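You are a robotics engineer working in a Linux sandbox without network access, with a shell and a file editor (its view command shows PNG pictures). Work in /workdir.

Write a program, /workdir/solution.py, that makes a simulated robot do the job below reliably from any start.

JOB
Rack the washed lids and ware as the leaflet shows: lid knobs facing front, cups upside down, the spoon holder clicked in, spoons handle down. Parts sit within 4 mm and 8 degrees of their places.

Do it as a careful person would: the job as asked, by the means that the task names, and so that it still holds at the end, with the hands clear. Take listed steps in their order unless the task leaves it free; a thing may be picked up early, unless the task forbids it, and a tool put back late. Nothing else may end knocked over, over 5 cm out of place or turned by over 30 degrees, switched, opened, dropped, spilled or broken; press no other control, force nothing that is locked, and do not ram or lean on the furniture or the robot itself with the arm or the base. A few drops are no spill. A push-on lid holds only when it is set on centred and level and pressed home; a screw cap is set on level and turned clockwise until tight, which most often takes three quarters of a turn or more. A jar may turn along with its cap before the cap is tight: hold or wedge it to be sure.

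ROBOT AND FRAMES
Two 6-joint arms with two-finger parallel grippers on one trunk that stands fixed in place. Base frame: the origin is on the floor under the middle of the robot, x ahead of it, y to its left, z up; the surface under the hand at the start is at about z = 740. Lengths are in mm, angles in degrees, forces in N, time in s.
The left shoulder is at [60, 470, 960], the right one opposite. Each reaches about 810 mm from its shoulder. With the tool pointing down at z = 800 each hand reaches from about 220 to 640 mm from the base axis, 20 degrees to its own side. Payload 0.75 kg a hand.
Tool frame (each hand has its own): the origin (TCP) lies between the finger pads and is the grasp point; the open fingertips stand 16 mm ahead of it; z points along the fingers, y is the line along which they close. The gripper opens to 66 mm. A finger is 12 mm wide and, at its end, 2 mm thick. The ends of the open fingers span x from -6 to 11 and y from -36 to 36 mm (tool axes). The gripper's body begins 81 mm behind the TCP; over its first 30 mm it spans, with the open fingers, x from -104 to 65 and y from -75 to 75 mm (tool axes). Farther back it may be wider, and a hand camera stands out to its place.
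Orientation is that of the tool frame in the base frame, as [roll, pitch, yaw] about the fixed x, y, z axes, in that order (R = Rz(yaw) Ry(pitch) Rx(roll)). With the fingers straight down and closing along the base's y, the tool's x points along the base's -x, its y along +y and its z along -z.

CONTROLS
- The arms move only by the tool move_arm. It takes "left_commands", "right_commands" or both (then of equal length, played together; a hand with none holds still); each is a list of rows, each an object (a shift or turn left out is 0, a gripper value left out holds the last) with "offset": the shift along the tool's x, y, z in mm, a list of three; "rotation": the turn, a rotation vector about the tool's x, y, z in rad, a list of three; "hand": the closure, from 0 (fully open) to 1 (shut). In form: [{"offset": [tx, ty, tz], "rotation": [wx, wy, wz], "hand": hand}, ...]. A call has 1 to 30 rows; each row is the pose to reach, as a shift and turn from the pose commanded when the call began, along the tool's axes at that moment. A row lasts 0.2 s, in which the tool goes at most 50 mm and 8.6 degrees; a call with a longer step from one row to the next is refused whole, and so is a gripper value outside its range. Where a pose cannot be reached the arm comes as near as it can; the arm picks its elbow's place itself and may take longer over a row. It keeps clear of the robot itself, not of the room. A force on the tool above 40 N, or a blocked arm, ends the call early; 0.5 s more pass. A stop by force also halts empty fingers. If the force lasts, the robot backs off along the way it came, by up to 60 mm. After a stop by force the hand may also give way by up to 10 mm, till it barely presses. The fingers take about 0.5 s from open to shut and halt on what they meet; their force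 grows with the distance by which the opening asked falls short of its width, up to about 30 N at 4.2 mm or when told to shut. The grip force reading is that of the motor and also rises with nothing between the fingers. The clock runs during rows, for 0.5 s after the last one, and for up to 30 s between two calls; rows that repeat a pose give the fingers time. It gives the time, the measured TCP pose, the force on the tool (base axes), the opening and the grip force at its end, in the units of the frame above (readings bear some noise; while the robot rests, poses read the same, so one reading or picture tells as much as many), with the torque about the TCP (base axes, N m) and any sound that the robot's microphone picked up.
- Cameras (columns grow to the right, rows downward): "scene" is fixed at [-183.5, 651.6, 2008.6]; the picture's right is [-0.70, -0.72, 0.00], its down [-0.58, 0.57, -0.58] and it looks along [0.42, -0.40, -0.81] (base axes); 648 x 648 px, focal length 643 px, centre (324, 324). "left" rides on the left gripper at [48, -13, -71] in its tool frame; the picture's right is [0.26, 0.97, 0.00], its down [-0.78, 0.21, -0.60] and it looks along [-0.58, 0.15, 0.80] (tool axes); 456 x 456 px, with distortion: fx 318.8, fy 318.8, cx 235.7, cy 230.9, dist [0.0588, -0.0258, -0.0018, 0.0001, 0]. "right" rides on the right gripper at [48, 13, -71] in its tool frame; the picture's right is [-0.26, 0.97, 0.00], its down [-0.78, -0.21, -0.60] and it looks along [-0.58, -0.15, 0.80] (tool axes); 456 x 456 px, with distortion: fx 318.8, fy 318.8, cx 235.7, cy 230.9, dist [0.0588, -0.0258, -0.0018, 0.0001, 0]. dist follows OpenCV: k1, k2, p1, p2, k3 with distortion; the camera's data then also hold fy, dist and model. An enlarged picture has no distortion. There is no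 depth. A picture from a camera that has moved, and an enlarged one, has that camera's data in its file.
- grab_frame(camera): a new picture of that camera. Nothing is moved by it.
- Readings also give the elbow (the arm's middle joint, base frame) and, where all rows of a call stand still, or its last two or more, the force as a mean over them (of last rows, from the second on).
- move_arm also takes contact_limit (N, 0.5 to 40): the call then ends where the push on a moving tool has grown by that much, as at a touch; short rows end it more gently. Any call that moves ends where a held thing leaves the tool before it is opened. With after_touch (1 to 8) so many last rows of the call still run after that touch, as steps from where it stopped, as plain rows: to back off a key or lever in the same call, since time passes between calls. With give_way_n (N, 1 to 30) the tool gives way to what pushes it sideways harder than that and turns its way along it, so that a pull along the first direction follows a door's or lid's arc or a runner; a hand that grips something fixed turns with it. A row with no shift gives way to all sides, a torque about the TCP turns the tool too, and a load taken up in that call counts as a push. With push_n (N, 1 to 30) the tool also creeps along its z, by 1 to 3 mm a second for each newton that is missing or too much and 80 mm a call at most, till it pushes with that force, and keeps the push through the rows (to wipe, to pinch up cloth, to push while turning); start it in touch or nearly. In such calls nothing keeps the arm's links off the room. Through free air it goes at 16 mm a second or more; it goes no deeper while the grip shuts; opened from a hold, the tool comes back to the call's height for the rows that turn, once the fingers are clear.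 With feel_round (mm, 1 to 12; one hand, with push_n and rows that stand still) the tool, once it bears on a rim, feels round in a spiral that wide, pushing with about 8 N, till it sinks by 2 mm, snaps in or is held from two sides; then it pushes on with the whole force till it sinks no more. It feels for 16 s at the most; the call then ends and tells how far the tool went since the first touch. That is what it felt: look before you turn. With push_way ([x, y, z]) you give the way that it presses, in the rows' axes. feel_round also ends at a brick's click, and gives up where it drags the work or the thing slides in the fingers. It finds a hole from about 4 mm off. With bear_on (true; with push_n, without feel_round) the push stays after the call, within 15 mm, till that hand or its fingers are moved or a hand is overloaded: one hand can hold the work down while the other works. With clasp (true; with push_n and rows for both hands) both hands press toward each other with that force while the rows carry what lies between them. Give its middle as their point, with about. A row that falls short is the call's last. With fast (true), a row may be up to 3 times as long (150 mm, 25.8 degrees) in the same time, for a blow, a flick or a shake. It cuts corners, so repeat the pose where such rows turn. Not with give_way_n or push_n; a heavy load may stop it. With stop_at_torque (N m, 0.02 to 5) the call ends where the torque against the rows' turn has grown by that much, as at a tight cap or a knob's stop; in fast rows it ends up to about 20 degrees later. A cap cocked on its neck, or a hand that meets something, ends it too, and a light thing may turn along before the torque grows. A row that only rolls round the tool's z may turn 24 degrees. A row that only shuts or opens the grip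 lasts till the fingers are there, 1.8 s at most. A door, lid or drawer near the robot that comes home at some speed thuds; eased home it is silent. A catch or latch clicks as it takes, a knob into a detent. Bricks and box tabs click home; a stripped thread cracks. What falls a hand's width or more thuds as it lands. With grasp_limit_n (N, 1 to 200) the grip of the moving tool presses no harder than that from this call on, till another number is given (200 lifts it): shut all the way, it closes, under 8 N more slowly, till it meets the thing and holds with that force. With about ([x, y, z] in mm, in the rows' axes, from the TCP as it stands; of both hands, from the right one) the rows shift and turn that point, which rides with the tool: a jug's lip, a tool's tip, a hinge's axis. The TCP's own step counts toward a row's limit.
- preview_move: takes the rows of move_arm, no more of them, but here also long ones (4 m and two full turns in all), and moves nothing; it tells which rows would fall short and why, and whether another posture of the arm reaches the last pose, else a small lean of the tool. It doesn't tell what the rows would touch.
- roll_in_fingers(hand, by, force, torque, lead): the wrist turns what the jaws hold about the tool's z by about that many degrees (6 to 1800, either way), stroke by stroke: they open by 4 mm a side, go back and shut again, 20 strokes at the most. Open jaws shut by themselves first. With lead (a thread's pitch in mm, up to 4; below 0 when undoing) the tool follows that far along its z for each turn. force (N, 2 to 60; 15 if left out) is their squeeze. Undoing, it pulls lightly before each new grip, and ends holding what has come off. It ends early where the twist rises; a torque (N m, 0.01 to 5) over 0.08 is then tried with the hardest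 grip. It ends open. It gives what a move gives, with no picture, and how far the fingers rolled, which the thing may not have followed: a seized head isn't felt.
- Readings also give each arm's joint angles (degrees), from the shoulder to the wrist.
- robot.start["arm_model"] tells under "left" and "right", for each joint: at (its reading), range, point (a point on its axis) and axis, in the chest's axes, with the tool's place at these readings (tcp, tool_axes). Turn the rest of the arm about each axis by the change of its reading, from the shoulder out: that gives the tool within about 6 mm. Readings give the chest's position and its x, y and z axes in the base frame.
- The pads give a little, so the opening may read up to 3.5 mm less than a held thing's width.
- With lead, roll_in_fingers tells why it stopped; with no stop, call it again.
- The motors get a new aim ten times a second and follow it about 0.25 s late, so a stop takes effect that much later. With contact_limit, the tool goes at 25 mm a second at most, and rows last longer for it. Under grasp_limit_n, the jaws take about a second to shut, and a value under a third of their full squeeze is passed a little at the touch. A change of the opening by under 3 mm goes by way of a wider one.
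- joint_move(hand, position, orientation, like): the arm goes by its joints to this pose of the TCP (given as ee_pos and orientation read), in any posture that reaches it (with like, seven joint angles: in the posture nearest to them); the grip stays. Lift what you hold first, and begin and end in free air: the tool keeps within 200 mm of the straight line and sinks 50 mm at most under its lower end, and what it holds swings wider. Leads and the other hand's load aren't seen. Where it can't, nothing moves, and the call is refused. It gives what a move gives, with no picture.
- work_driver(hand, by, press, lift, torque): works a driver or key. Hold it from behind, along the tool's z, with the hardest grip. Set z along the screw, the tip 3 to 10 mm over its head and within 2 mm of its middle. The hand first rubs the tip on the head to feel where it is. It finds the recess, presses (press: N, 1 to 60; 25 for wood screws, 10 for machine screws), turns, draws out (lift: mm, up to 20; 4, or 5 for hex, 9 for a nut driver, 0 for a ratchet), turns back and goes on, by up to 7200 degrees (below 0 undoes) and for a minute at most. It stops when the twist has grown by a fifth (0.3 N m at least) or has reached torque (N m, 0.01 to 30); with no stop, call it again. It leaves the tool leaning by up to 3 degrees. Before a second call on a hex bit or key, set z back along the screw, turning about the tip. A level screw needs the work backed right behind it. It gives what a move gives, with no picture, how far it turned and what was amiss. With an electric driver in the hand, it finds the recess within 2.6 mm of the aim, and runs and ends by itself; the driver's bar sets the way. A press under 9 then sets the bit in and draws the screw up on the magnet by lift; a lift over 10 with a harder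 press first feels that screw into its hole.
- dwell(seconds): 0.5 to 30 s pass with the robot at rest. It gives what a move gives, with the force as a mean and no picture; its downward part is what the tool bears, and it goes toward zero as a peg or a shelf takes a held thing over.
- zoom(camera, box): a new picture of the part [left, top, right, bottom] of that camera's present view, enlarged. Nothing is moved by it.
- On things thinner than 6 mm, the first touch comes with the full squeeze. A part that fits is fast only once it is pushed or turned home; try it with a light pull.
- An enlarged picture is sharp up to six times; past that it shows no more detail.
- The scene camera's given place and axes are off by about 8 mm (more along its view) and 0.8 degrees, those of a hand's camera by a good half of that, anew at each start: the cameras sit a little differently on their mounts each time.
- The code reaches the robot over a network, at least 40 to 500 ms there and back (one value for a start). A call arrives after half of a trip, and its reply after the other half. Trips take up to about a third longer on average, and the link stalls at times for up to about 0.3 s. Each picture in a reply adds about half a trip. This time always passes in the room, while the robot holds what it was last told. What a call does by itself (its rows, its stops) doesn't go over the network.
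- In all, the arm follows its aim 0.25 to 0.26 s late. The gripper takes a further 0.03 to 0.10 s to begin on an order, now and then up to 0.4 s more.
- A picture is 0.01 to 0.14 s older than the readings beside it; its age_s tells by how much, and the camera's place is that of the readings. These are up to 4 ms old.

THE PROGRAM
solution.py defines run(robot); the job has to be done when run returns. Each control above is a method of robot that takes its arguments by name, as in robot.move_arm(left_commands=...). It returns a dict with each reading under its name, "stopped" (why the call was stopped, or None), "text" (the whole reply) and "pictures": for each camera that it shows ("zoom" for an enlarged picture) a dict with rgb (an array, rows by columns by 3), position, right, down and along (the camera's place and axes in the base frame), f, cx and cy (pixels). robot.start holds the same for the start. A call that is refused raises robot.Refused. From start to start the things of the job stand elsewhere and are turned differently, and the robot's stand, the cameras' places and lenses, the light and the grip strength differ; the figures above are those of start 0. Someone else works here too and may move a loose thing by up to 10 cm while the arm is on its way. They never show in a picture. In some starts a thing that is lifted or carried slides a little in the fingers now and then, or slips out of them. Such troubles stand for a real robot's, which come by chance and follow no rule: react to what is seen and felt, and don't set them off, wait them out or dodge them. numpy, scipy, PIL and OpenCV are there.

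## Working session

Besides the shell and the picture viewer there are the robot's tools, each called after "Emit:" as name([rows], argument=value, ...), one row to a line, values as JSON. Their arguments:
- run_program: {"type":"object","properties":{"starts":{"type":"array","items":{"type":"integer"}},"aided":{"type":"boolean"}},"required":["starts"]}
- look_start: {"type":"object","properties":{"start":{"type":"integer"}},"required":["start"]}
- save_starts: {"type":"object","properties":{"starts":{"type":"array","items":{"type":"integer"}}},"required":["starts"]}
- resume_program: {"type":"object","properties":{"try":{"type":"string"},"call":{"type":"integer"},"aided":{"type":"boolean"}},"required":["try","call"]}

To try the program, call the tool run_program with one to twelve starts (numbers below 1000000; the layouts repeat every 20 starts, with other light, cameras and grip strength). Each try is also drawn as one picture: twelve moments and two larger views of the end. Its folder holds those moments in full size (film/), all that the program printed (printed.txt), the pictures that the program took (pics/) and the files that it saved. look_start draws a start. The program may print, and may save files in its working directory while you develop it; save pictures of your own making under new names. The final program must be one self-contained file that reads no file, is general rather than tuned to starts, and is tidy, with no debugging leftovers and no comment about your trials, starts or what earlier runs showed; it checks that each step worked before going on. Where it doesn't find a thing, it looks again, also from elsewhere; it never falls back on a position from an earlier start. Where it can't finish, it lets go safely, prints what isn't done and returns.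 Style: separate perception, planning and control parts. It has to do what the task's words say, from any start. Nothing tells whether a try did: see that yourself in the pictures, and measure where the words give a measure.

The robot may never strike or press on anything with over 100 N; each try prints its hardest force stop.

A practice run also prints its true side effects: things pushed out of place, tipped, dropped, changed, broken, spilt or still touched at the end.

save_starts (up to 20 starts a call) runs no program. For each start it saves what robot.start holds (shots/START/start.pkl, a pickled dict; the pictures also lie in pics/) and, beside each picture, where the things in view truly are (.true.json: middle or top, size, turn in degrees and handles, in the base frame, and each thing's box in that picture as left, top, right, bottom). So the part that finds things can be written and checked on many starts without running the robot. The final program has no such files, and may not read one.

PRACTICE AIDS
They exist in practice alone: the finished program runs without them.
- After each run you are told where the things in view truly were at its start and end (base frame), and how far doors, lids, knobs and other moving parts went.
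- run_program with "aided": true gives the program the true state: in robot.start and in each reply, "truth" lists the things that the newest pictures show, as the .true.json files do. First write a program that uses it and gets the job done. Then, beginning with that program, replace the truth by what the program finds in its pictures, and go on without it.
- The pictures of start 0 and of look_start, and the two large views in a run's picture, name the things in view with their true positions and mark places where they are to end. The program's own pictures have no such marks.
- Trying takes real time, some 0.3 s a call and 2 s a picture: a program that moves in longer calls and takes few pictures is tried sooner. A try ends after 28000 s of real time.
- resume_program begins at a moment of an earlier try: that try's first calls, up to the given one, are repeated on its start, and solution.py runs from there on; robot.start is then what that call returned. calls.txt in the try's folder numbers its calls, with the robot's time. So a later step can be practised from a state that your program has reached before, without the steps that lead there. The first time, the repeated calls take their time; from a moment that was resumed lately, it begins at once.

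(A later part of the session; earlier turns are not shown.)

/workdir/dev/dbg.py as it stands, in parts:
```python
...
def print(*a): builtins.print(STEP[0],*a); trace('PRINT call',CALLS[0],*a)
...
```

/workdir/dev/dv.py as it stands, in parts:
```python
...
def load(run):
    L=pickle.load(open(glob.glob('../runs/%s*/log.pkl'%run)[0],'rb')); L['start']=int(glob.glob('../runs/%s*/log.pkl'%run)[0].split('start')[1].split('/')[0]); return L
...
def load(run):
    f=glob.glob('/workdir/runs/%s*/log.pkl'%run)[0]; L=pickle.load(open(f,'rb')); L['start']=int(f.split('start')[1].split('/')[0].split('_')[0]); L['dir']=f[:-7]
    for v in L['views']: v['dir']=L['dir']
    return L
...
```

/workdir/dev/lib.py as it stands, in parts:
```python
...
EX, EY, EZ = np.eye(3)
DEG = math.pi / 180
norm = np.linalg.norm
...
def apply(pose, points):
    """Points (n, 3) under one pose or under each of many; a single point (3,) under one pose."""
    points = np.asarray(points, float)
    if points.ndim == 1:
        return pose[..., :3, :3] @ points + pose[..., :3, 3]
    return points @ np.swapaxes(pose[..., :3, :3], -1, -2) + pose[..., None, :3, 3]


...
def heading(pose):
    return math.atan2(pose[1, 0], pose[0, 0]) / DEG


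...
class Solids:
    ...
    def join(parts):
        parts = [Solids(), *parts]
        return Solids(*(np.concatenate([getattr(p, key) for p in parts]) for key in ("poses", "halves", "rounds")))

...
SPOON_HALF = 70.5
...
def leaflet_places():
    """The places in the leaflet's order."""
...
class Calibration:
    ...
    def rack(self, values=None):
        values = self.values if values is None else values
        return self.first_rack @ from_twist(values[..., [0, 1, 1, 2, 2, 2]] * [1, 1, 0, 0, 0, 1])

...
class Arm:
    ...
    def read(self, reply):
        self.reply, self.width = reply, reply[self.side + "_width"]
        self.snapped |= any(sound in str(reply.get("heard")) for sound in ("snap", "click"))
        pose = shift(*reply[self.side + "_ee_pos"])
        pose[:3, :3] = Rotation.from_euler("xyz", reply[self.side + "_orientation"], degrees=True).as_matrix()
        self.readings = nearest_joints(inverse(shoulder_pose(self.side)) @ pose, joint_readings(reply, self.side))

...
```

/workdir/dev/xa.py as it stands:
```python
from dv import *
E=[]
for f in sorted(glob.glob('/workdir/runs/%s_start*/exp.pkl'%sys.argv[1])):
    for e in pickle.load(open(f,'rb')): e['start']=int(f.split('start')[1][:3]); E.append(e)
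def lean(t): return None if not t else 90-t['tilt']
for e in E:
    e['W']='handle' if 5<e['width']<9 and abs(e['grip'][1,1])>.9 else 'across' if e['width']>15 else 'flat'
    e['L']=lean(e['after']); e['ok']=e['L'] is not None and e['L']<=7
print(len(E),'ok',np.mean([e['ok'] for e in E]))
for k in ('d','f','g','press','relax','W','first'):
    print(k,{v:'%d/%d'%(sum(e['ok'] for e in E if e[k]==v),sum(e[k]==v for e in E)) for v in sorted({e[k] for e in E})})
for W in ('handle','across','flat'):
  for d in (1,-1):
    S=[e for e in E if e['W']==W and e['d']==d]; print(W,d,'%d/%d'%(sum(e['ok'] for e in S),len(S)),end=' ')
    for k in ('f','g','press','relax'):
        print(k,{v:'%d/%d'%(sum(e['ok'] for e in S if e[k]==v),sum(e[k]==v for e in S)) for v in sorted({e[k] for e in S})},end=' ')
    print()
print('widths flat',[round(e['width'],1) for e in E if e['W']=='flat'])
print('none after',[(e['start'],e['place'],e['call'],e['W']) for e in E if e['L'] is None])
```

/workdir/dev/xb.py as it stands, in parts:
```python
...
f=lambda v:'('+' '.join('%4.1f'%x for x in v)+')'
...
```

```bash
cd /workdir/dev; cat > xc.py <<'EOF'
__name__='x'
exec(open('xb.py').read())
for e in sorted(E,key=lambda e:(e['W'],e['g'],e['f'])):
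    if e['d']==-1 and e['a'] and e['start']!=135:
        s=e['seen']; print(e['start'],e['place'][-1],e['W'][0],'F' if e['first'] else 't','f%.1f g%+.1f p%.0f r%d'%(e['f'],e['g'],e['press'],e['relax']),'held',f(e['hf']),f(e['hl']),'| seen foot',f(e['misfit'][:3]),'lean',f(s[:2,0]/DEG),'tw %3.0f'%e['misfit'][4],'| true',f(e['a'][1]))
D=np.array([e['a'][1]-e['seen'][:2,0]/DEG for e in E if e['a'] and e['start']!=135]); print(np.median(D,0),1.48*np.median(abs(D-np.median(D,0)),0))
EOF
python3 xc.py 030
```

```text
124 1 a t f0.5 g-1.5 p5 r0 held (-0.2  1.2 -0.0) (-7.1  0.1) | seen foot ( 5.8  1.9  0.1) lean (-11.9 -0.1) tw  -4 | true (11.9  0.3)
132 1 a t f0.5 g-1.5 p0 r0 held ( 0.3  0.7  0.2) (-6.7 -0.0) | seen foot ( 6.1  0.6  0.0) lean (-11.3  0.6) tw  -5 | true (10.9 -0.7)
133 2 a t f0.5 g-1.5 p2 r1 held ( 0.0  0.3  0.5) (-6.7 -0.0) | seen foot (-0.4 -0.3  0.6) lean (-6.4  0.4) tw  -1 | true ( 6.0  0.2)
138 1 a t f0.5 g-1.5 p2 r1 held (-0.4  0.6  1.3) (-6.8 -0.4) | seen foot ( 2.1  0.1  0.7) lean (-8.3 -0.3) tw  -5 | true ( 7.9  1.1)
126 2 a t f2.0 g-1.5 p2 r0 held (-1.8  0.6  0.8) (-5.1 -0.1) | seen foot (-2.1  0.3  0.6) lean (-5.2 -0.5) tw   3 | true ( 4.9  0.7)
131 1 a t f2.0 g-1.5 p0 r0 held (-2.6 -0.8  0.7) (-4.9  0.2) | seen foot (-0.9 -0.2  0.2) lean (-5.8  0.6) tw   0 | true ( 4.0 -0.4)
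131 4 a F f3.5 g-1.5 p0 r0 held (-2.8  0.3  1.6) (-3.7 -0.2) | seen foot ( 2.9  1.0  0.3) lean (-7.2 -0.1) tw  -3 | true ( 5.0  0.0)
133 2 a t f3.5 g-1.5 p0 r1 held (-1.6  0.7  2.3) (-3.8 -0.1) | seen foot (-4.1 -0.7  0.5) lean (-3.0  0.6) tw   1 | true ( 3.0 -0.1)
134 1 a t f0.5 g+0.0 p2 r1 held (-1.3  0.4  0.5) (-5.0  0.2) | seen foot ( 7.3 -0.6 -0.1) lean (-12.0  0.4) tw  -0 | true (11.9 -0.1)
136 2 a F f0.5 g+0.0 p5 r1 held (-0.7  1.3  0.2) (-4.7 -3.7) | seen foot ( 6.2  2.3  0.4) lean (-12.3 -4.7) tw  22 | true (12.0  4.7)
126 3 a F f2.0 g+0.0 p5 r0 held (-1.4  1.0  0.5) (-3.5 -3.5) | seen foot ( 6.6  0.6  0.9) lean (-13.5 -3.1) tw  13 | true (13.3  3.9)
131 1 a t f2.0 g+0.0 p5 r1 held (-2.2 -0.2 -0.0) (-3.6 -0.0) | seen foot ( 0.1 -0.2  0.2) lean (-5.9  1.0) tw  -3 | true ( 5.9 -0.7)
123 3 a F f0.5 g+1.0 p2 r0 held (-0.7 -1.0  1.6) (-4.1  0.2) | seen foot (-15.2 -9.3  0.7) lean ( 4.0  8.4) tw -16 | true ( 1.8  2.4)
138 3 a F f0.5 g+1.0 p0 r0 held ( 0.2 -0.1  1.1) (-4.0 -3.5) | seen foot ( 9.2  1.3  0.0) lean (-12.7 -2.9) tw  19 | true (10.3  3.7)
139 2 a t f0.5 g+1.0 p5 r0 held ( 0.6  0.2  0.9) (-4.4  0.3) | seen foot (-1.9  1.0  1.4) lean (-4.0 -0.8) tw  -0 | true ( 3.0 -0.1)
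131 1 a F f2.0 g+1.0 p2 r0 held (-1.5  0.7  1.1) (-2.8 -0.0) | seen foot ( 5.2  1.2  1.2) lean (-12.1  0.9) tw  -5 | true (10.8 -1.5)
132 3 a t f2.0 g+1.0 p5 r0 held (-1.8  1.2  0.9) (-2.6 -0.2) | seen foot (-1.3  0.7 -0.2) lean (-3.2 -0.0) tw  -1 | true ( 2.0 -0.2)
133 1 a t f2.0 g+1.0 p0 r1 held (-1.8 -0.2  1.0) (-2.5  0.1) | seen foot (-3.8  0.1  0.5) lean (-3.3 -0.2) tw   0 | true ( 3.0  0.0)
134 2 a t f2.0 g+1.0 p2 r1 held (-2.0  1.0 -1.0) (-2.5 -0.0) | seen foot ( 0.2 -1.0 -1.1) lean (-4.9  1.3) tw  -6 | true ( 4.9 -1.0)
134 4 a F f2.0 g+1.0 p2 r1 held (-1.5  0.4 -1.3) (-2.6  0.1) | seen foot ( 0.2 -1.0 -0.6) lean (-4.6  0.9) tw  -2 | true ( 4.0  0.0)
123 4 a F f3.5 g+1.0 p0 r0 held (-4.7 -0.6  0.4) (-0.9  0.5) | seen foot (-4.7 -0.6  0.4) lean (-0.9  0.5) tw   0 | true (10.4  3.5)
139 1 a F f3.5 g+1.0 p5 r0 held (-3.1  0.3  0.9) (-1.1 -0.0) | seen foot (-8.4 -1.0  0.7) lean (11.5  0.7) tw  -1 | true (10.9  0.1)
126 3 f t f0.5 g-1.5 p2 r1 held (-0.3 -0.1  2.1) (-6.5 -0.1) | seen foot ( 2.3 -1.3  1.1) lean (-9.1  1.6) tw   2 | true ( 7.7 -2.0)
136 2 f t f0.5 g-1.5 p2 r1 held (-1.5  0.8  0.1) (-6.4 -0.1) | seen foot ( 3.4  0.2  0.1) lean (-9.9 -0.2) tw   0 | true (10.9 -0.1)
136 4 f t f0.5 g-1.5 p0 r0 held ( 0.0  0.6  1.9) (-6.7 -0.2) | seen foot ( 1.1 -0.6  0.2) lean (-7.1  0.3) tw   0 | true ( 7.0 -0.7)
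138 2 f t f0.5 g-1.5 p2 r1 held (-0.0  0.8  1.5) (-6.5  0.0) | seen foot ( 4.8  0.9  0.1) lean (-11.7 -1.2) tw   2 | true (11.9  0.6)
132 4 f t f2.0 g-1.5 p0 r1 held (-1.3  1.1  1.8) (-5.0 -0.1) | seen foot ( 5.6  0.9  0.3) lean (-11.1 -1.4) tw   4 | true (11.9  1.1)
133 3 f t f2.0 g-1.5 p5 r1 held (-2.0  0.6  0.9) (-5.3 -0.2) | seen foot ( 0.8 -0.9  0.6) lean (-7.4  0.1) tw  -2 | true ( 8.0 -0.5)
138 1 f t f2.0 g-1.5 p0 r1 held (-1.4  1.3  2.8) (-5.2 -0.2) | seen foot ( 0.9  1.3  0.3) lean (-7.4 -1.7) tw   5 | true ( 7.9  1.1)
126 2 f t f3.5 g-1.5 p2 r0 held (-3.9  0.8  3.3) (-3.7 -0.1) | seen foot (-3.8 -0.3  1.5) lean (-4.4 -0.1) tw  -1 | true ( 4.0 -0.1)
133 4 f t f3.5 g+0.0 p2 r1 held (-3.2  0.8  0.9) (-1.6 -0.4) | seen foot ( 1.6 -0.8  0.4) lean (-8.7 -0.1) tw   3 | true ( 9.9 -0.6)
132 3 f t f0.5 g+1.0 p5 r0 held (-0.8  1.3  0.5) (-4.0 -0.2) | seen foot ( 5.1 -0.9  0.1) lean (-10.7  1.4) tw  -0 | true (10.8 -1.6)
138 3 f t f0.5 g+1.0 p5 r0 held (-0.9  1.9  0.5) (-4.2 -0.2) | seen foot ( 1.1  2.2  0.1) lean (-7.2 -3.4) tw   8 | true ( 7.4  2.8)
124 3 h t f0.5 g-1.5 p5 r0 held ( 0.1  0.5  1.5) (-7.0  0.1) | seen foot (-1.1  1.0  0.8) lean (-5.7 -0.1) tw  -0 | true ( 6.0  0.2)
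136 4 h t f0.5 g-1.5 p0 r1 held ( 0.0 -0.6  1.8) (-6.8  0.1) | seen foot (-1.9 -0.0  0.5) lean (-5.8 -0.3) tw   1 | true ( 5.0  0.6)
123 1 h t f2.0 g-1.5 p5 r1 held (-0.8  0.1  0.4) (-5.2 -0.1) | seen foot ( 2.1  1.9 -0.0) lean (-6.5 -1.1) tw  -1 | true ( 4.9  1.1)
132 2 h t f2.0 g-1.5 p5 r0 held (-1.4  0.4  1.6) (-5.2 -0.1) | seen foot ( 0.2  0.3  0.8) lean (-9.0  0.3) tw  -4 | true ( 8.0  0.1)
136 1 h t f2.0 g-1.5 p0 r1 held (-1.8  0.4  1.6) (-5.2  0.0) | seen foot (-4.1 -0.3  0.4) lean (-4.8 -0.1) tw  -1 | true ( 5.0  0.2)
136 1 h t f2.0 g-1.5 p2 r1 held (-1.7  0.3  1.2) (-5.3  0.1) | seen foot (-1.8 -0.5  0.6) lean (-5.2  0.3) tw  -0 | true ( 5.0 -0.1)
138 2 h t f2.0 g-1.5 p5 r0 held (-1.9  0.6 -0.1) (-5.3 -0.1) | seen foot (-3.1 -0.7  0.9) lean (-5.0  0.4) tw  -2 | true ( 5.0 -0.0)
139 2 h t f2.0 g-1.5 p2 r0 held (-1.7  0.3  0.9) (-5.2 -0.3) | seen foot (-0.7 -0.5  0.3) lean (-6.1  0.1) tw   0 | true ( 5.0  0.1)
139 3 h F f2.0 g-1.5 p5 r0 held ( 1.0 -1.4 -0.0) ( 2.9 -5.0) | seen foot ( 1.6 -1.0  0.3) lean (-1.0 -5.5) tw  93 | true ( 0.8  4.9)
128 4 h t f3.5 g-1.5 p0 r0 held (-3.3 -0.1  1.8) (-3.6 -0.4) | seen foot (-4.4  1.1  0.3) lean (-3.0 -0.8) tw  -2 | true ( 2.9  0.6)
132 2 h t f3.5 g-1.5 p2 r1 held (-3.5  0.5  2.8) (-3.7  0.3) | seen foot (-3.7  1.9  0.8) lean (-5.5 -1.8) tw  -3 | true ( 4.6  1.8)
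124 2 h F f0.5 g+0.0 p2 r1 held (-0.1  0.1  2.7) (-5.0 -0.3) | seen foot ( 2.6 -0.6  0.3) lean (-7.0  0.5) tw   3 | true ( 7.0 -0.2)
128 2 h t f0.5 g+0.0 p2 r1 held (-0.2  0.4  1.3) (-5.3 -0.1) | seen foot (-2.1  1.2  0.5) lean (-4.4 -0.7) tw   2 | true ( 4.9  0.9)
131 4 h t f0.5 g+0.0 p0 r1 held ( 0.2  0.4  2.4) (-5.2 -0.0) | seen foot ( 2.6  2.4  0.2) lean (-5.1 -4.6) tw  -0 | true ( 1.5  2.6)
138 2 h t f0.5 g+0.0 p5 r1 held (-0.5  0.7  0.2) (-5.1 -0.2) | seen foot ( 0.4  2.3  0.3) lean (-6.6 -2.7) tw  -3 | true ( 5.3  2.7)
124 2 h t f3.5 g+0.0 p5 r0 held (-3.5  0.6  1.3) (-2.1 -0.2) | seen foot (-3.9  1.3  0.6) lean (-1.5  0.3) tw  -1 | true ( 1.0 -0.0)
128 4 h t f3.5 g+0.0 p2 r1 held (-3.4 -0.5  0.4) (-2.3 -0.1) | seen foot (-6.5 -0.2 -0.1) lean (10.8  0.1) tw   2 | true (10.9 -0.4)
131 2 h t f3.5 g+0.0 p2 r0 held (-3.1 -0.0  2.8) (-2.2 -0.0) | seen foot (-3.0  1.0  1.0) lean (-3.1 -0.2) tw  -2 | true ( 1.9  0.5)
131 2 h t f3.5 g+0.0 p5 r1 held (-3.4  0.5  0.9) (-2.2  0.1) | seen foot (-3.2  2.1  1.3) lean (-1.8 -3.9) tw  -1 | true ( 0.8  1.8)
132 3 h t f0.5 g+1.0 p0 r1 held (-0.2 -1.0 -0.0) (-4.0  0.1) | seen foot (-0.5 -0.4  0.1) lean (-5.0 -0.1) tw  -1 | true ( 5.0  0.2)
133 4 h t f0.5 g+1.0 p2 r1 held (-0.9 -0.0  0.9) (-4.1 -0.0) | seen foot ( 0.2 -2.4  0.2) lean (-6.4  1.1) tw   1 | true ( 5.9 -0.8)
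136 3 h t f0.5 g+1.0 p0 r1 held ( 0.5  0.2  1.1) (-4.4  0.0) | seen foot ( 4.2  1.1  1.0) lean (-7.5 -0.2) tw  -1 | true ( 5.0  0.3)
132 1 h t f2.0 g+1.0 p2 r0 held (-1.3  0.7  0.6) (-2.8 -0.1) | seen foot (-2.5  1.0 -0.2) lean (-2.4  0.1) tw  -1 | true ( 2.0  0.2)
132 2 h F f2.0 g+1.0 p2 r1 held (-2.1  0.4  0.5) (-3.0 -0.1) | seen foot (-6.0  2.6  3.5) lean (12.7 -3.0) tw  11 | true (10.7 -2.2)
132 4 h t f2.0 g+1.0 p5 r1 held (-1.3 -0.5 -0.4) (-2.7  0.1) | seen foot (-1.5 -0.4 -0.0) lean (-3.5  0.2) tw  -1 | true ( 3.0 -0.0)
[ 0.66 -0.02] [1.56 0.53]
```

```bash
cd /workdir; grep -n "EXP\|PRINT\|!!\|STEP\|> seek\|> put" runs/030_start135/trace.txt | cut -c1-210 | head -40
```

```text
39:STEP 4 holder call 74 t 286 cpu 53
57:  !! call 127 move_arm heard: snap
61:STEP 5 call 134 t 394 cpu 61
76:  EXP {'d': -1, 'f': 3.5, 'g': -1.5, 'press': 0, 'relax': 1, 'w': 26.5, 'width': 25.1} [-0.8 -1.4  1.7  7.1  1.9] [94, 96, 96]
93:  EXP {'d': -1, 'f': 2, 'g': 1, 'press': 5, 'relax': 1, 'w': 8, 'width': 7.4} [-0.5 -2.7 -0.4  2.7 -0. ] [78, 84, 78]
94: > seek c231
128:STEP 6 call 250 t 636 cpu 232
143:  EXP {'d': -1, 'f': 2, 'g': -1.5, 'press': 0, 'relax': 1, 'w': 26.5, 'width': 25.2} [-0.1 -0.8 -1.   6.2  0.1] [95, 99, 82]
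144: > seek c296
179:STEP 7 call 316 t 838 cpu 428
199:  EXP {'d': -1, 'f': 0.5, 'g': 1, 'press': 0, 'relax': 0, 'w': 8, 'width': 7.8} [-2.7  0.1 -0.1  4.7  0.1] [91, 90, None]
200: > seek c378
229:STEP 8 call 399 t 1062 cpu 602
244:  EXP {'d': -1, 'f': 3.5, 'g': 1, 'press': 5, 'relax': 0, 'w': 26.5, 'width': 25.0} [-2.  -3.4 -4.9  3.  40. ] [8, 8, 8]
245: > seek c457
265:PRINT call 477 Trouble: the spoon is not where it was.
268: > seek c480
306:PRINT call 497 Trouble: the spoon is not where it was.
309: > seek c500
345:PRINT call 516 Trouble: the spoon is not where it was.
348: > seek c519
359:PRINT call 535 Trouble: the spoon is not where it was.
362:STEP 12 bowl call 538 t 1512 cpu 729
376:  !! call 582 move_arm right hand out of reach, approached as far as the arm can: row 8 (row 8: the arm would meet the other arm; short by 1.0 mm and 5.0 degrees)
378:PRINT call 582 Trouble: the right arm was stopped: out of reach.
380:  !! call 585 move_arm left hand out of reach, approached as far as the arm can: row 1 (row 1: the arm would meet the other arm; short by 7.0 mm and 1.0 degrees)
381:PRINT call 585 Trouble: the left arm was stopped: out of reach.
403:  !! call 644 move_arm stops so far: 1, the hardest at 43 N / stopped in row 1 (right hand): the force on the tool passed its limit at 43 N (the readings are from after the stop); the commanded pose is now 
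406:PRINT call 644 Trouble: the right arm was stopped: stopped in row 1 (right hand): the force on the tool passed its limit at 43 N (the readings are from after the stop); the commanded pose is now the measure
412:PRINT call 657 Trouble: the bowl has slid in the right hand.
424:PRINT call 694 Trouble: the bowl has slid in the right hand.
427: > put_away right c699
432:PRINT call 708 Trouble: there is no way to bring the bowl to its place.
435: > seek c718
451:PRINT call 773 Trouble: the bowl has slid in the right hand.
454: > put_away right c781
459:STEP 13 bowl call 794 t 1968 cpu 749
472:PRINT call 824 Trouble: the bowl has slid in the right hand.
481:PRINT call 845 Trouble: the bowl has slid in the right hand.
509:PRINT call 911 Trouble: the bowl has slid in the right hand.
```

```bash
cd /workdir/dev; cat > xr.py <<'EOF'
from dv import *
for run in sys.argv[1:]:
    L=load(run); last=None; lc=0
    for c,tr in L['truth']:
        for t in tr:
            if t['name']=='draining rack':
                v=np.r_[t['centre'][:2],t['yaw']]
                if last is None or abs(v-last).max()>1.1: print(run,'calls',lc,'->',c,v); last=v
                lc=c
EOF
python3 xr.py 030_start135 030_start123; sed -n 61,94p ../runs/030_start135/trace.txt | cut -c1-230
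```

```text
030_start135 calls 0 -> 5 [ 509. -199.  -87.]
030_start135 calls 197 -> 222 [ 492. -200.  -89.]
030_start123 calls 0 -> 5 [520. -50. -90.]
030_start123 calls 329 -> 354 [508. -51. -92.]
030_start123 calls 1099 -> 1126 [510. -50. -91.]
030_start123 calls 1283 -> 1295 [512. -50. -91.]
STEP 5 call 134 t 394 cpu 61
  fit#41 c138 fit_unmoved spoon [47, 46] sup 0.96 {0: 92, 1: 100} seen 2.0 tw [-0.2  0.1  0.3 -0.1 -0.1 -0.2]
  fit#42 c141 fit_unmoved spoon [48, 47, 46] sup 0.95 {0: 92, 1: 93, 2: 100} seen 3.0 tw [ 0.1 -0.  -0.  -0.1 -0.1  0.1]
  settle [-2.2 -0.2  3.4] -> [ 0.3 -0.7  0.2] 1 calls
  shut c145 right: width 25.1 force 33.2 az 84 el 70 [ -25.   30.  111.   25.   48. -128.]
  fit#43 c148 find_held spoon [49, 50] sup 0.93 {0: 92, 1: 95} seen 1.1 tw [-2.6  0.1 -1.  -0.8  0.1 -0.4]
 > carry right to tube 1 [ 623.5 -239.2   91.2] c148
  fit#44 c154 find_held spoon [51, 52, 53] sup 0.84 {0: 79, 1: 92, 2: 82} seen 2.4 tw [ 1.3 -0.1  0.2  1.8 -0.2 -0.8]
  settle [0.1 0.  0.6] -> [0.1 0.  0.6] 0 calls
  down c162 62:(-1.3 1.6 -0.4|3) 54:(-0.2 2.2 -0.8|4) 46:(-0.7 0.3 -1.0|3) 38:(-0.8 -0.0 0.4|4) 31:(-0.0 -0.1 -0.3|4) 23:(0.1 -0.1 1.3|5) 15:(0.8 -0.1 1.2|5) 7:(0.7 -0.1 -0.3|6)
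  fit#45 c164 find_held spoon [54, 55] sup 0.84 {0: 87, 1: 78} seen 1.0 tw [-1.2  0.1  0.5  1.7  1.5 -0.1]
  fit#46 c164 find_held spoon [54, 55] sup 0.82 {0: 81, 1: 83} seen 1.0 tw [-1.7 -0.2  1.9  5.3  0.8 -1.7]
  settle [ 3.6 -0.3 -2.6] -> [-0.  -0.4 -1.1] 2 calls
  down c168 4:(0.5 -0.3 0.3|5) 0:(0.3 -0.1 0.1|5)
  fit#47 c177 _ spoon [58, 59, 60] sup 0.89 {0: 92, 1: 92, 2: 80} seen 1.9 tw [ 1.1  1.1  1.5  2.1 -3.2  2. ]
  EXP {'d': -1, 'f': 3.5, 'g': -1.5, 'press': 0, 'relax': 1, 'w': 26.5, 'width': 25.1} [-0.8 -1.4  1.7  7.1  1.9] [94, 96, 96]
  fit#48 c183 sight spoon [62] sup 1.00 {0: 100} seen 0.5 tw [-0.3  0.5 -0.4 -0.1  0.8  0.1]
  settle [-6.1 -0.6 -0.1] -> [ 0.   0.2 -0.2] 4 calls
  shut c190 right: width 7.4 force 32.8 az 3 el 24 [  31.   39.  100. -129.   33.  144.]
  fit#49 c193 find_held spoon [63, 64] sup 0.89 {0: 64, 1: 97} seen 0.6 tw [ -1.   -0.2   0.7   3.5 -30.6   1.7]
  fit#50 c197 find_held spoon [65, 66, 67] sup 0.69 {0: 64, 1: 100, 2: 42} seen 1.2 tw [-0.4 -0.1  0.4  0.4 -0.   1.1]
  fit#51 c197 find_held spoon [65, 66, 67] sup 0.70 {0: 71, 1: 100, 2: 41} seen 1.2 tw [-0.4 -0.6  0.1 -0.4 -0.1  1.6]
  fit#52 c197 find_held spoon [65, 66, 67] sup 0.69 {0: 69, 1: 100, 2: 41} seen 1.2 tw [-0.5 -0.6  0.1 -0.8 29.9  1.6]
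  fit#53 c197 find_held spoon [65, 66, 67] sup 0.69 {0: 61, 1: 100, 2: 45} seen 1.2 tw [ -0.3  -0.2   0.9   0.6 -30.    1.2]
  fit#54 c197 find_held spoon [65, 66, 67] sup 0.63 {0: 42, 1: 84, 2: 50} seen 1.4 tw [-5.3 -0.3 -3.   2.4 57.2 -0.4]
  fit#55 c197 find_held spoon [65, 66, 67] sup 0.73 {0: 69, 1: 100, 2: 50} seen 1.2 tw [ -0.3  -0.6   0.4   0.6 -60.1   1.8]
  fit#56 c197 find_held spoon [65, 66, 67] sup 0.51 {0: 19, 1: 39, 2: 75} seen 1.4 tw [ -1.2   0.3   4.6  -1.3 -61.8 -14.3]
  fit#57 c197 find_held spoon [65, 66, 67] sup 0.50 {1: 40, 2: 56} seen 1.3 tw [  1.9   0.8  10.   -7.4 -73.5 -15.2]
  settle [39.3 -0.4 17.6] -> [ 0.2 -5.3 -1.8] 12 calls
  down c211 4:(0.6 -4.6 -1.2|7) 0:(1.7 -3.3 0.2|7)
  fit#58 c230 _ spoon [70, 71, 72] sup 0.47 {0: 36, 1: 55, 2: 50} seen 1.7 tw [ 4.7  0.2  5.5  6.2  0.5 -0. ]
  fit#59 c230 _ spoon [70, 71, 72] sup 0.48 {0: 37, 1: 70, 2: 40} seen 1.8 tw [ 7.7  0.1  5.8 10.4  0.5 -0.1]
  EXP {'d': -1, 'f': 2, 'g': 1, 'press': 5, 'relax': 1, 'w': 8, 'width': 7.4} [-0.5 -2.7 -0.4  2.7 -0. ] [78, 84, 78]
 > seek c231
```

```bash
cd /workdir/dev; cat > xc.py <<'EOF'
from dv import *
PL={p.name:p for p in leaflet_places()}
E=[]
for run in sys.argv[1:]:
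  for f in sorted(glob.glob('/workdir/runs/%s_start*/exp.pkl'%run)):
    for e in pickle.load(open(f,'rb')):
        e['start']=int(f.split('start')[1][:3])
        if e['start']==135 and e['call']>200 or e['start']==123 and e['call']>329 or not (e['after'] and e['before']): continue
        E.append(e)
def tl(e,t):
    lx=90-t['tilt']; az=math.radians(t['yaw']-heading(e['R'])); return np.array([lx,lx*np.clip(math.tan(az),-6,6)])
for e in E:
    e['W']='handle' if 5<e['width']<9 and abs(e['grip'][1,1])>.9 else 'across' if e['width']>15 else 'flat'
    pl=PL[e['place']]; h=e['held']; e['hf']=apply(h,-SPOON_HALF*EX)-apply(pl.pose,-SPOON_HALF*EX); e['hl']=-h[2,2]/DEG*-1
    e['b']=tl(e,e['before']); e['a']=tl(e,e['after']); e['ok']=norm(e['a'])<8
    e['bz']=e['before']['foot_top_z'][0]
if __name__=='__main__':
  for W in ('handle','across','flat'):
    S=[e for e in E if e['W']==W]
    for first in (0,1):
        D=np.array([e['b'][0]-e['hl'] for e in S if e['first']==first]); 
        if len(D): print(W,'first' if first else 'touch','true-held lean: median %.1f mad %.1f'%(np.median(D),1.48*np.median(abs(D-np.median(D)))))
  D=np.array([e['a'][0]-e['seen'][2,2]/DEG for e in E]); print('true-seen %.1f %.1f'%(np.median(D),1.48*np.median(abs(D-np.median(D)))))
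  for d in (1,-1):
    for f in (0.5,2,3.5):
        for g in (1,0,-1.5):
            S=[e for e in E if (e['d'],e['f'],e['g'])==(d,f,g)]
            print(d,f,g,'%d/%d'%(sum(e['ok'] for e in S),len(S)),' '.join('%s%d%s:%d>%d'%(e['W'][0].upper() if e['first'] else e['W'][0],e['press'],'r'*e['relax'],e['b'][0],e['a'][0]) for e in sorted(S,key=lambda e:(e['W'],e['press']))))
EOF
python3 xc.py 030
```

```text
handle touch true-held lean: median 0.7 mad 0.8
handle first true-held lean: median 1.6 mad 1.1
across touch true-held lean: median 0.5 mad 1.4
across first true-held lean: median 0.4 mad 1.7
flat touch true-held lean: median -0.4 mad 1.6
true-seen 0.4 0.6
1 0.5 1 8/10 a2:4>5 A5r:2>0 f0:2>2 f2r:5>8 h0r:5>6 h2r:4>5 h2:4>4 h5:8>11 h5:5>5 H5:4>6
1 0.5 0 6/11 a2:5>5 a2r:5>5 f5r:4>4 h0:5>5 h0:6>6 h0:6>9 h2:5>5 H2:6>9 h2r:7>11 h5:6>12 h5r:6>9
1 0.5 -1.5 3/14 A0:10>11 A2:6>6 a2:8>9 A2r:9>12 a2:8>8 a5r:10>12 f0r:7>7 h0r:8>8 h0:9>10 h2r:7>11 h2r:8>13 h5:8>8 h5r:6>7 h5:8>8
1 2 1 7/10 a2r:2>0 a2r:5>8 a2:2>3 A5r:2>2 a5r:3>-12 f2:3>3 f5:3>7 H0:5>11 H2r:3>4 h5r:3>4
1 2 0 13/17 A0:4>7 A0:5>12 a0:3>4 A0r:4>5 A2:5>-4 a5r:4>5 A5r:6>2 A5:6>12 f0r:3>3 f2:2>2 h0r:4>6 h0r:3>5 H2:6>12 h2:4>5 H5r:3>4 h5r:5>4 h5r:3>5
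1 2 -1.5 6/12 A0r:7>12 a0r:7>11 A0r:6>4 A5:-2>-4 a5:6>6 f2:5>4 f5:6>7 H0r:7>15 h0r:6>7 H5r:7>11 H5r:8>14 h5:7>6
1 3.5 1 8/14 a2r:0>-12 a2:2>11 A5:2>-3 a5:3>11 f0r:1>5 f2:1>2 f2:0>0 h0r:2>4 H2:3>13 H2:3>8 H2r:2>0 H5r:2>3 h5:0>1 h5:3>4
1 3.5 0 10/12 A5r:2>2 a5:2>2 a5:3>5 f2:2>0 f5r:2>2 h0:4>12 h0:3>3 H0:4>13 h2r:3>4 H2:3>3 h5:3>3 h5:1>1
1 3.5 -1.5 14/20 A0r:4>5 A0:5>7 a0r:4>5 a0:6>13 A0r:6>6 a2:-7>-11 a2:7>11 f0:3>3 f2r:3>3 f5r:7>11 f5r:4>4 h0:4>4 h0r:4>5 h0r:5>7 H0:4>4 H2:6>6 h5r:5>5 h5r:4>4 h5:5>4 h5:4>4
-1 0.5 1 4/7 A0:-5>-11 a5:-2>-3 f5:-6>-11 f5:-5>-8 h0r:-3>-5 h0r:-4>-5 h2r:-4>-6
-1 0.5 0 4/6 a2r:-8>-12 A5r:-6>-13 h0r:-4>-3 H2r:-5>-7 h2r:-4>-5 h5r:-5>-6
-1 0.5 -1.5 4/10 a0:-9>-11 a2r:-6>-6 a2r:-7>-8 a5:-10>-12 f0:-7>-7 f2r:-7>-8 f2r:-9>-11 f2r:-8>-12 h0r:-5>-5 h5:-6>-6
-1 2 1 6/8 a0r:-2>-3 A2:-4>-11 a2r:-4>-5 A2r:-3>-4 a5:-3>-2 h2:-1>-2 H2r:-3>11 h5r:-2>-3
-1 2 0 1/2 A5:-5>-14 a5r:-4>-6
-1 2 -1.5 7/12 a0:-4>-4 a2:-4>-5 f0r:-7>-12 f0r:-7>-8 f5r:-8>-8 h0r:-4>-5 h2r:-5>-5 h2:-5>-5 h5r:-5>-5 h5:-5>-8 h5:-5>-5 H5:-3>-5
-1 3.5 1 0/1 A5:-1>11
-1 3.5 0 3/5 f2r:-4>-10 h2r:-2>11 h2:-2>-2 h5:-2>-1 h5r:-2>-2
-1 3.5 -1.5 6/6 A0:-5>-5 a0r:-3>-3 A0r:-4>-6 f2:-3>-4 h0:-3>-3 h2r:-5>-5
```

```bash
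cd /workdir
for s in 123 126 134 138 139 124; do echo "== $s"; grep -n -B4 -A1 "PRINT.*Trouble" runs/030_start$s/trace.txt | cut -c1-190 | head -${N:-24}; done
```

```text
== 123
132-  fit#79 c372 seek spoon [111, 112, 113, 114] sup 0.48 {0: 73, 1: 60, 2: 28, 3: 29} seen 2.5 tw [ -2.1   0.9  14.2   2.5 -27.8  -2. ]
133-  fit#80 c372 find_things spoon [111, 112, 113, 114] sup 0.96 {0: 97, 2: 93} seen 0.8 tw [-0.5 -0.1 -0.1  0.  -0.  -0.1]
134-  fit#81 c372 find_lost spoon [111, 112, 113, 114] sup 0.93 {0: 95, 2: 90} seen 0.8 tw [-0.5 -0.1 -0.   0.   0.  -0. ]
135-  in _run move_on
136:PRINT call 372 Trouble: there is no way to bring the spoon to its place.
137- > withdraw left c374
--
209-  fit#129 c541 sight spoon [167, 168, 169] sup 0.61 {0: 57, 1: 72, 2: 52} seen 3.0 tw [ 0.8  0.6  1.4 -0.1  1.9 -1.4]
210-  fit#130 c541 find_things spoon [167, 168, 169] sup 0.56 {0: 68, 1: 56, 2: 45} seen 2.6 tw [-1.8  0.1  0.4 -0.   0.   0.1]
211-  fit#131 c541 find_things spoon [167, 168, 169] sup 0.54 {1: 65, 2: 43} seen 1.6 tw [-0.1 -0.1 -0.1  0.  -0.  -0. ]
212-  in _run move_on pick approach look_over
213:PRINT call 541 Trouble: the spoon is not where it was.
214- > withdraw left c543
--
232-  fit#147 c566 find_things spoon [180, 181, 182] sup 0.53 {0: 42, 1: 74, 2: 37} seen 2.6 tw [-0.2 -0.   0.  -0.   0.  -0.1]
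233-  fit#148 c566 find_things spoon [180, 181, 182] sup 0.55 {0: 57, 1: 51, 2: 60} seen 1.7 tw [ 0.8 -0.6 -0.1  0.   0.   0.5]
234-  fit#149 c566 find_things spoon [180, 181, 182] sup 0.46 {0: 50, 1: 43, 2: 43} seen 3.0 tw [ 2.1  0.1  0.3  0.  -0.1 -0.3]
235-  in _run move_on pick approach look_over
236:PRINT call 566 Trouble: the spoon is not where it was.
237- > withdraw left c568
--
248-  fit#158 c576 seek spoon [183, 184, 185, 186] sup 0.92 {0: 98, 1: 93, 2: 87, 3: 87} seen 3.9 tw [ 1.5  2.7 -7.   2.8 17.5  5.5]
249-  fit#159 c576 seek spoon [183, 184, 185, 186] sup 0.54 {0: 39, 1: 51, 2: 77, 3: 50} seen 3.9 tw [-2.9  1.5 -0.3  4.3  3.   0.9]
250-  fit#160 c576 seek spoon [183, 184, 185, 186] sup 0.64 {0: 70, 1: 72, 2: 54, 3: 57} seen 4.0 tw [ -1.8   0.6   0.7 -24.1   2.9  -3.6]
== 126
97-  fit#63 c247 sight spoon [76] sup 0.96 {0: 95} seen 0.5 tw [-1.1 -0.4 -0.8  1.1  2.6  0.3]
98-  settle [-5.9  1.2  2.8] -> [-0.  -0.5  0.2] 2 calls
99-  shut c252 right: width 5.0 force 32.9 az 6 el 32 [ 53.  52.  58. -65.  43.  90.]
100-  in _run touch_up pick
101:PRINT call 253 Trouble: the fingers closed to 5 mm, which is not the spoon.
102- > withdraw left c255
--
104-  fit#64 c262 sight spoon [77] sup 0.33 {0: 33} seen 0.5 tw [ 5.2  4.4  0.4  0.1 -1.5  5.8]
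105-  fit#65 c266 sight spoon [79, 78] sup 0.43 {0: 42, 1: 43} seen 1.0 tw [  3.1   1.   -3.   -1.2 -14.2  10.7]
106-  fit#66 c270 sight spoon [80, 81] sup 0.54 {0: 48, 1: 60} seen 1.2 tw [-0.   1.8 -4.1 -0.2  6.2  3.1]
107-  in _run touch_up pick approach look_over
108:PRINT call 270 Trouble: the spoon is not where it was.
109- > withdraw left c272
--
133-  fit#88 c296 find_things spoon [91, 92] sup 0.47 {0: 54, 1: 42} seen 1.6 tw [-1.8  1.1 -0.3 -0.   0.  -0.6]
134-  fit#89 c296 find_things spoon [91, 92] sup 0.50 {0: 50, 1: 48} seen 2.0 tw [-0.1 -2.8 -0.8  0.   0.   2. ]
135-  fit#90 c296 find_things spoon [91, 92] sup 0.60 {0: 40, 1: 69} seen 0.7 tw [-0.6 -0.7  0.9  0.   0.  -0.2]
136-  in _run move_on pick approach look_over
137:PRINT call 296 Trouble: the spoon is not where it was.
138- > withdraw left c298
== 134
123-  fit#77 c316 _ spoon [98, 99] sup 0.90 {0: 95, 1: 85} seen 1.1 tw [-0.8  0.3 -0.4  5.7  0.8  0.1]
124-  EXP {'d': 1, 'f': 0.5, 'g': -1.5, 'press': 2.5, 'relax': 0, 'w': 26.5, 'width': 25.2} [-0.3  0.3 -0.6  7.5  5.3] [82, 81, 81]
125-  fit#78 c322 sight spoon [101] sup 0.70 {0: 70} seen 0.6 tw [1.4 1.4 1.  0.6 7.6 2.9]
126-  in _run touch_up pick approach
127:PRINT call 322 Trouble: the right hand finds no grip on the spoon.
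128- > withdraw left c324
--
256-  fit#153 c676 find_things spoon [217, 218, 219] sup 0.55 {0: 55, 1: 43, 2: 68} seen 2.4 tw [ 0.3 -0.7 -2.2 -0.   0.  -1.7]
257-  fit#154 c676 find_things spoon [217, 218, 219] sup 0.56 {0: 93, 1: 35, 2: 23} seen 1.8 tw [ 0.3  2.7 -1.   0.  -0.  -1.4]
258-  fit#155 c676 find_things spoon [217, 218, 219] sup 0.52 {0: 31, 1: 54, 2: 64} seen 2.7 tw [-1.3  0.4 -0.8 -0.  -0.   0.3]
259-  in _run move_on pick approach look_over
260:PRINT call 676 Trouble: the spoon is not where it was.
261- > withdraw left c678
== 138
273-  fit#153 c822 find_things spoon [265, 266, 267] sup 0.39 {0: 49, 1: 41, 2: 28} seen 2.9 tw [ 0.6  1.  -1.2 -0.  -0.1 -1.2]
274-  fit#154 c822 find_things spoon [265, 266, 267] sup 0.47 {0: 60, 1: 30, 2: 50} seen 3.0 tw [ 0.1 -0.1 -0.8  0.   0.  -0.3]
275-  fit#155 c822 find_things spoon [265, 266, 267] sup 0.61 {0: 56, 1: 88, 2: 47} seen 2.5 tw [ 1.4 -3.1 -3.4 -0.   0.   0.6]
276-  in _run move_on pick approach look_over
277:PRINT call 822 Trouble: the spoon is not where it was.
278- > withdraw left c824
== 139
198-  fit#107 c667 find_held spoon [204, 205] sup 0.86 {1: 86} seen 0.5 tw [ 0.   0.   0.1 -0.6  0.8  0.8]
199-  fit#108 c671 find_held spoon [206, 207, 208] sup 0.81 {1: 86, 2: 76} seen 1.0 tw [ 0.3 -0.2  1.5 -0.1 -0.7  0.1]
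200-  fit#109 c671 find_held spoon [206, 207, 208] sup 0.86 {1: 81, 2: 89} seen 1.0 tw [-0.8 -0.7  0.9 -8.8 -0.3 -4.1]
201-  in _run touch_up set_down settle slide follow
202:PRINT call 671 Trouble: the right arm cannot reach that far.
203- > withdraw left c673
--
219-  fit#116 c734 find_held spoon [224, 225] sup 0.88 {1: 88} seen 0.5 tw [-0.   0.   0.2  0.3 -0.   0.7]
220-  fit#117 c738 find_held spoon [226, 227, 228] sup 0.82 {1: 88, 2: 76} seen 1.0 tw [-0.1  0.1  0.6 -0.1  0.4  1.7]
221-  fit#118 c738 find_held spoon [226, 227, 228] sup 0.86 {1: 95, 2: 77} seen 1.0 tw [0.6 0.2 1.  0.6 0.3 1.7]
222-  in _run touch_up set_down settle slide follow
223:PRINT call 738 Trouble: the right arm cannot reach that far.
224- > withdraw left c740
== 124
222-  fit#116 c809 sight spoon [236] sup 0.84 {0: 84} seen 0.3 tw [-0.2  0.1 -2.7  1.5  4.6  0.1]
223-  fit#117 c813 sight spoon [238, 237] sup 0.80 {0: 63, 1: 96} seen 1.2 tw [-0.1 -0.1  0.2 -1.2  0.7  0.6]
224-  fit#118 c816 sight spoon [239, 238, 237] sup 0.77 {0: 85, 1: 56, 2: 94} seen 1.4 tw [-3.6  0.3 -3.2  3.3  2.3  1. ]
225-  in _run touch_up pick approach
226:PRINT call 816 Trouble: the right hand finds no grip on the spoon.
227- > withdraw left c818
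--
263-  fit#138 c938 seek spoon [268, 269, 270, 271] sup 0.58 {0: 43, 1: 66, 2: 62, 3: 50} seen 1.9 tw [-6.1  1.8  2.7  3.5  1.5 -0.3]
264-  fit#139 c938 seek spoon [268, 269, 270, 271] sup 0.55 {0: 34, 1: 66, 2: 55, 3: 54} seen 2.0 tw [-7.   1.  -2.8  5.  -7.2  1.9]
265-  fit#140 c938 seek spoon [268, 269, 270, 271] sup 0.56 {0: 53, 1: 53, 2: 58, 3: 55} seen 2.7 tw [ 2.1 -1.7 -0.7 -4.   0.7 -0.5]
266-  in _run move_on
267:PRINT call 938 Trouble: there is no way to bring the spoon to its place.
268- > withdraw left c940
```

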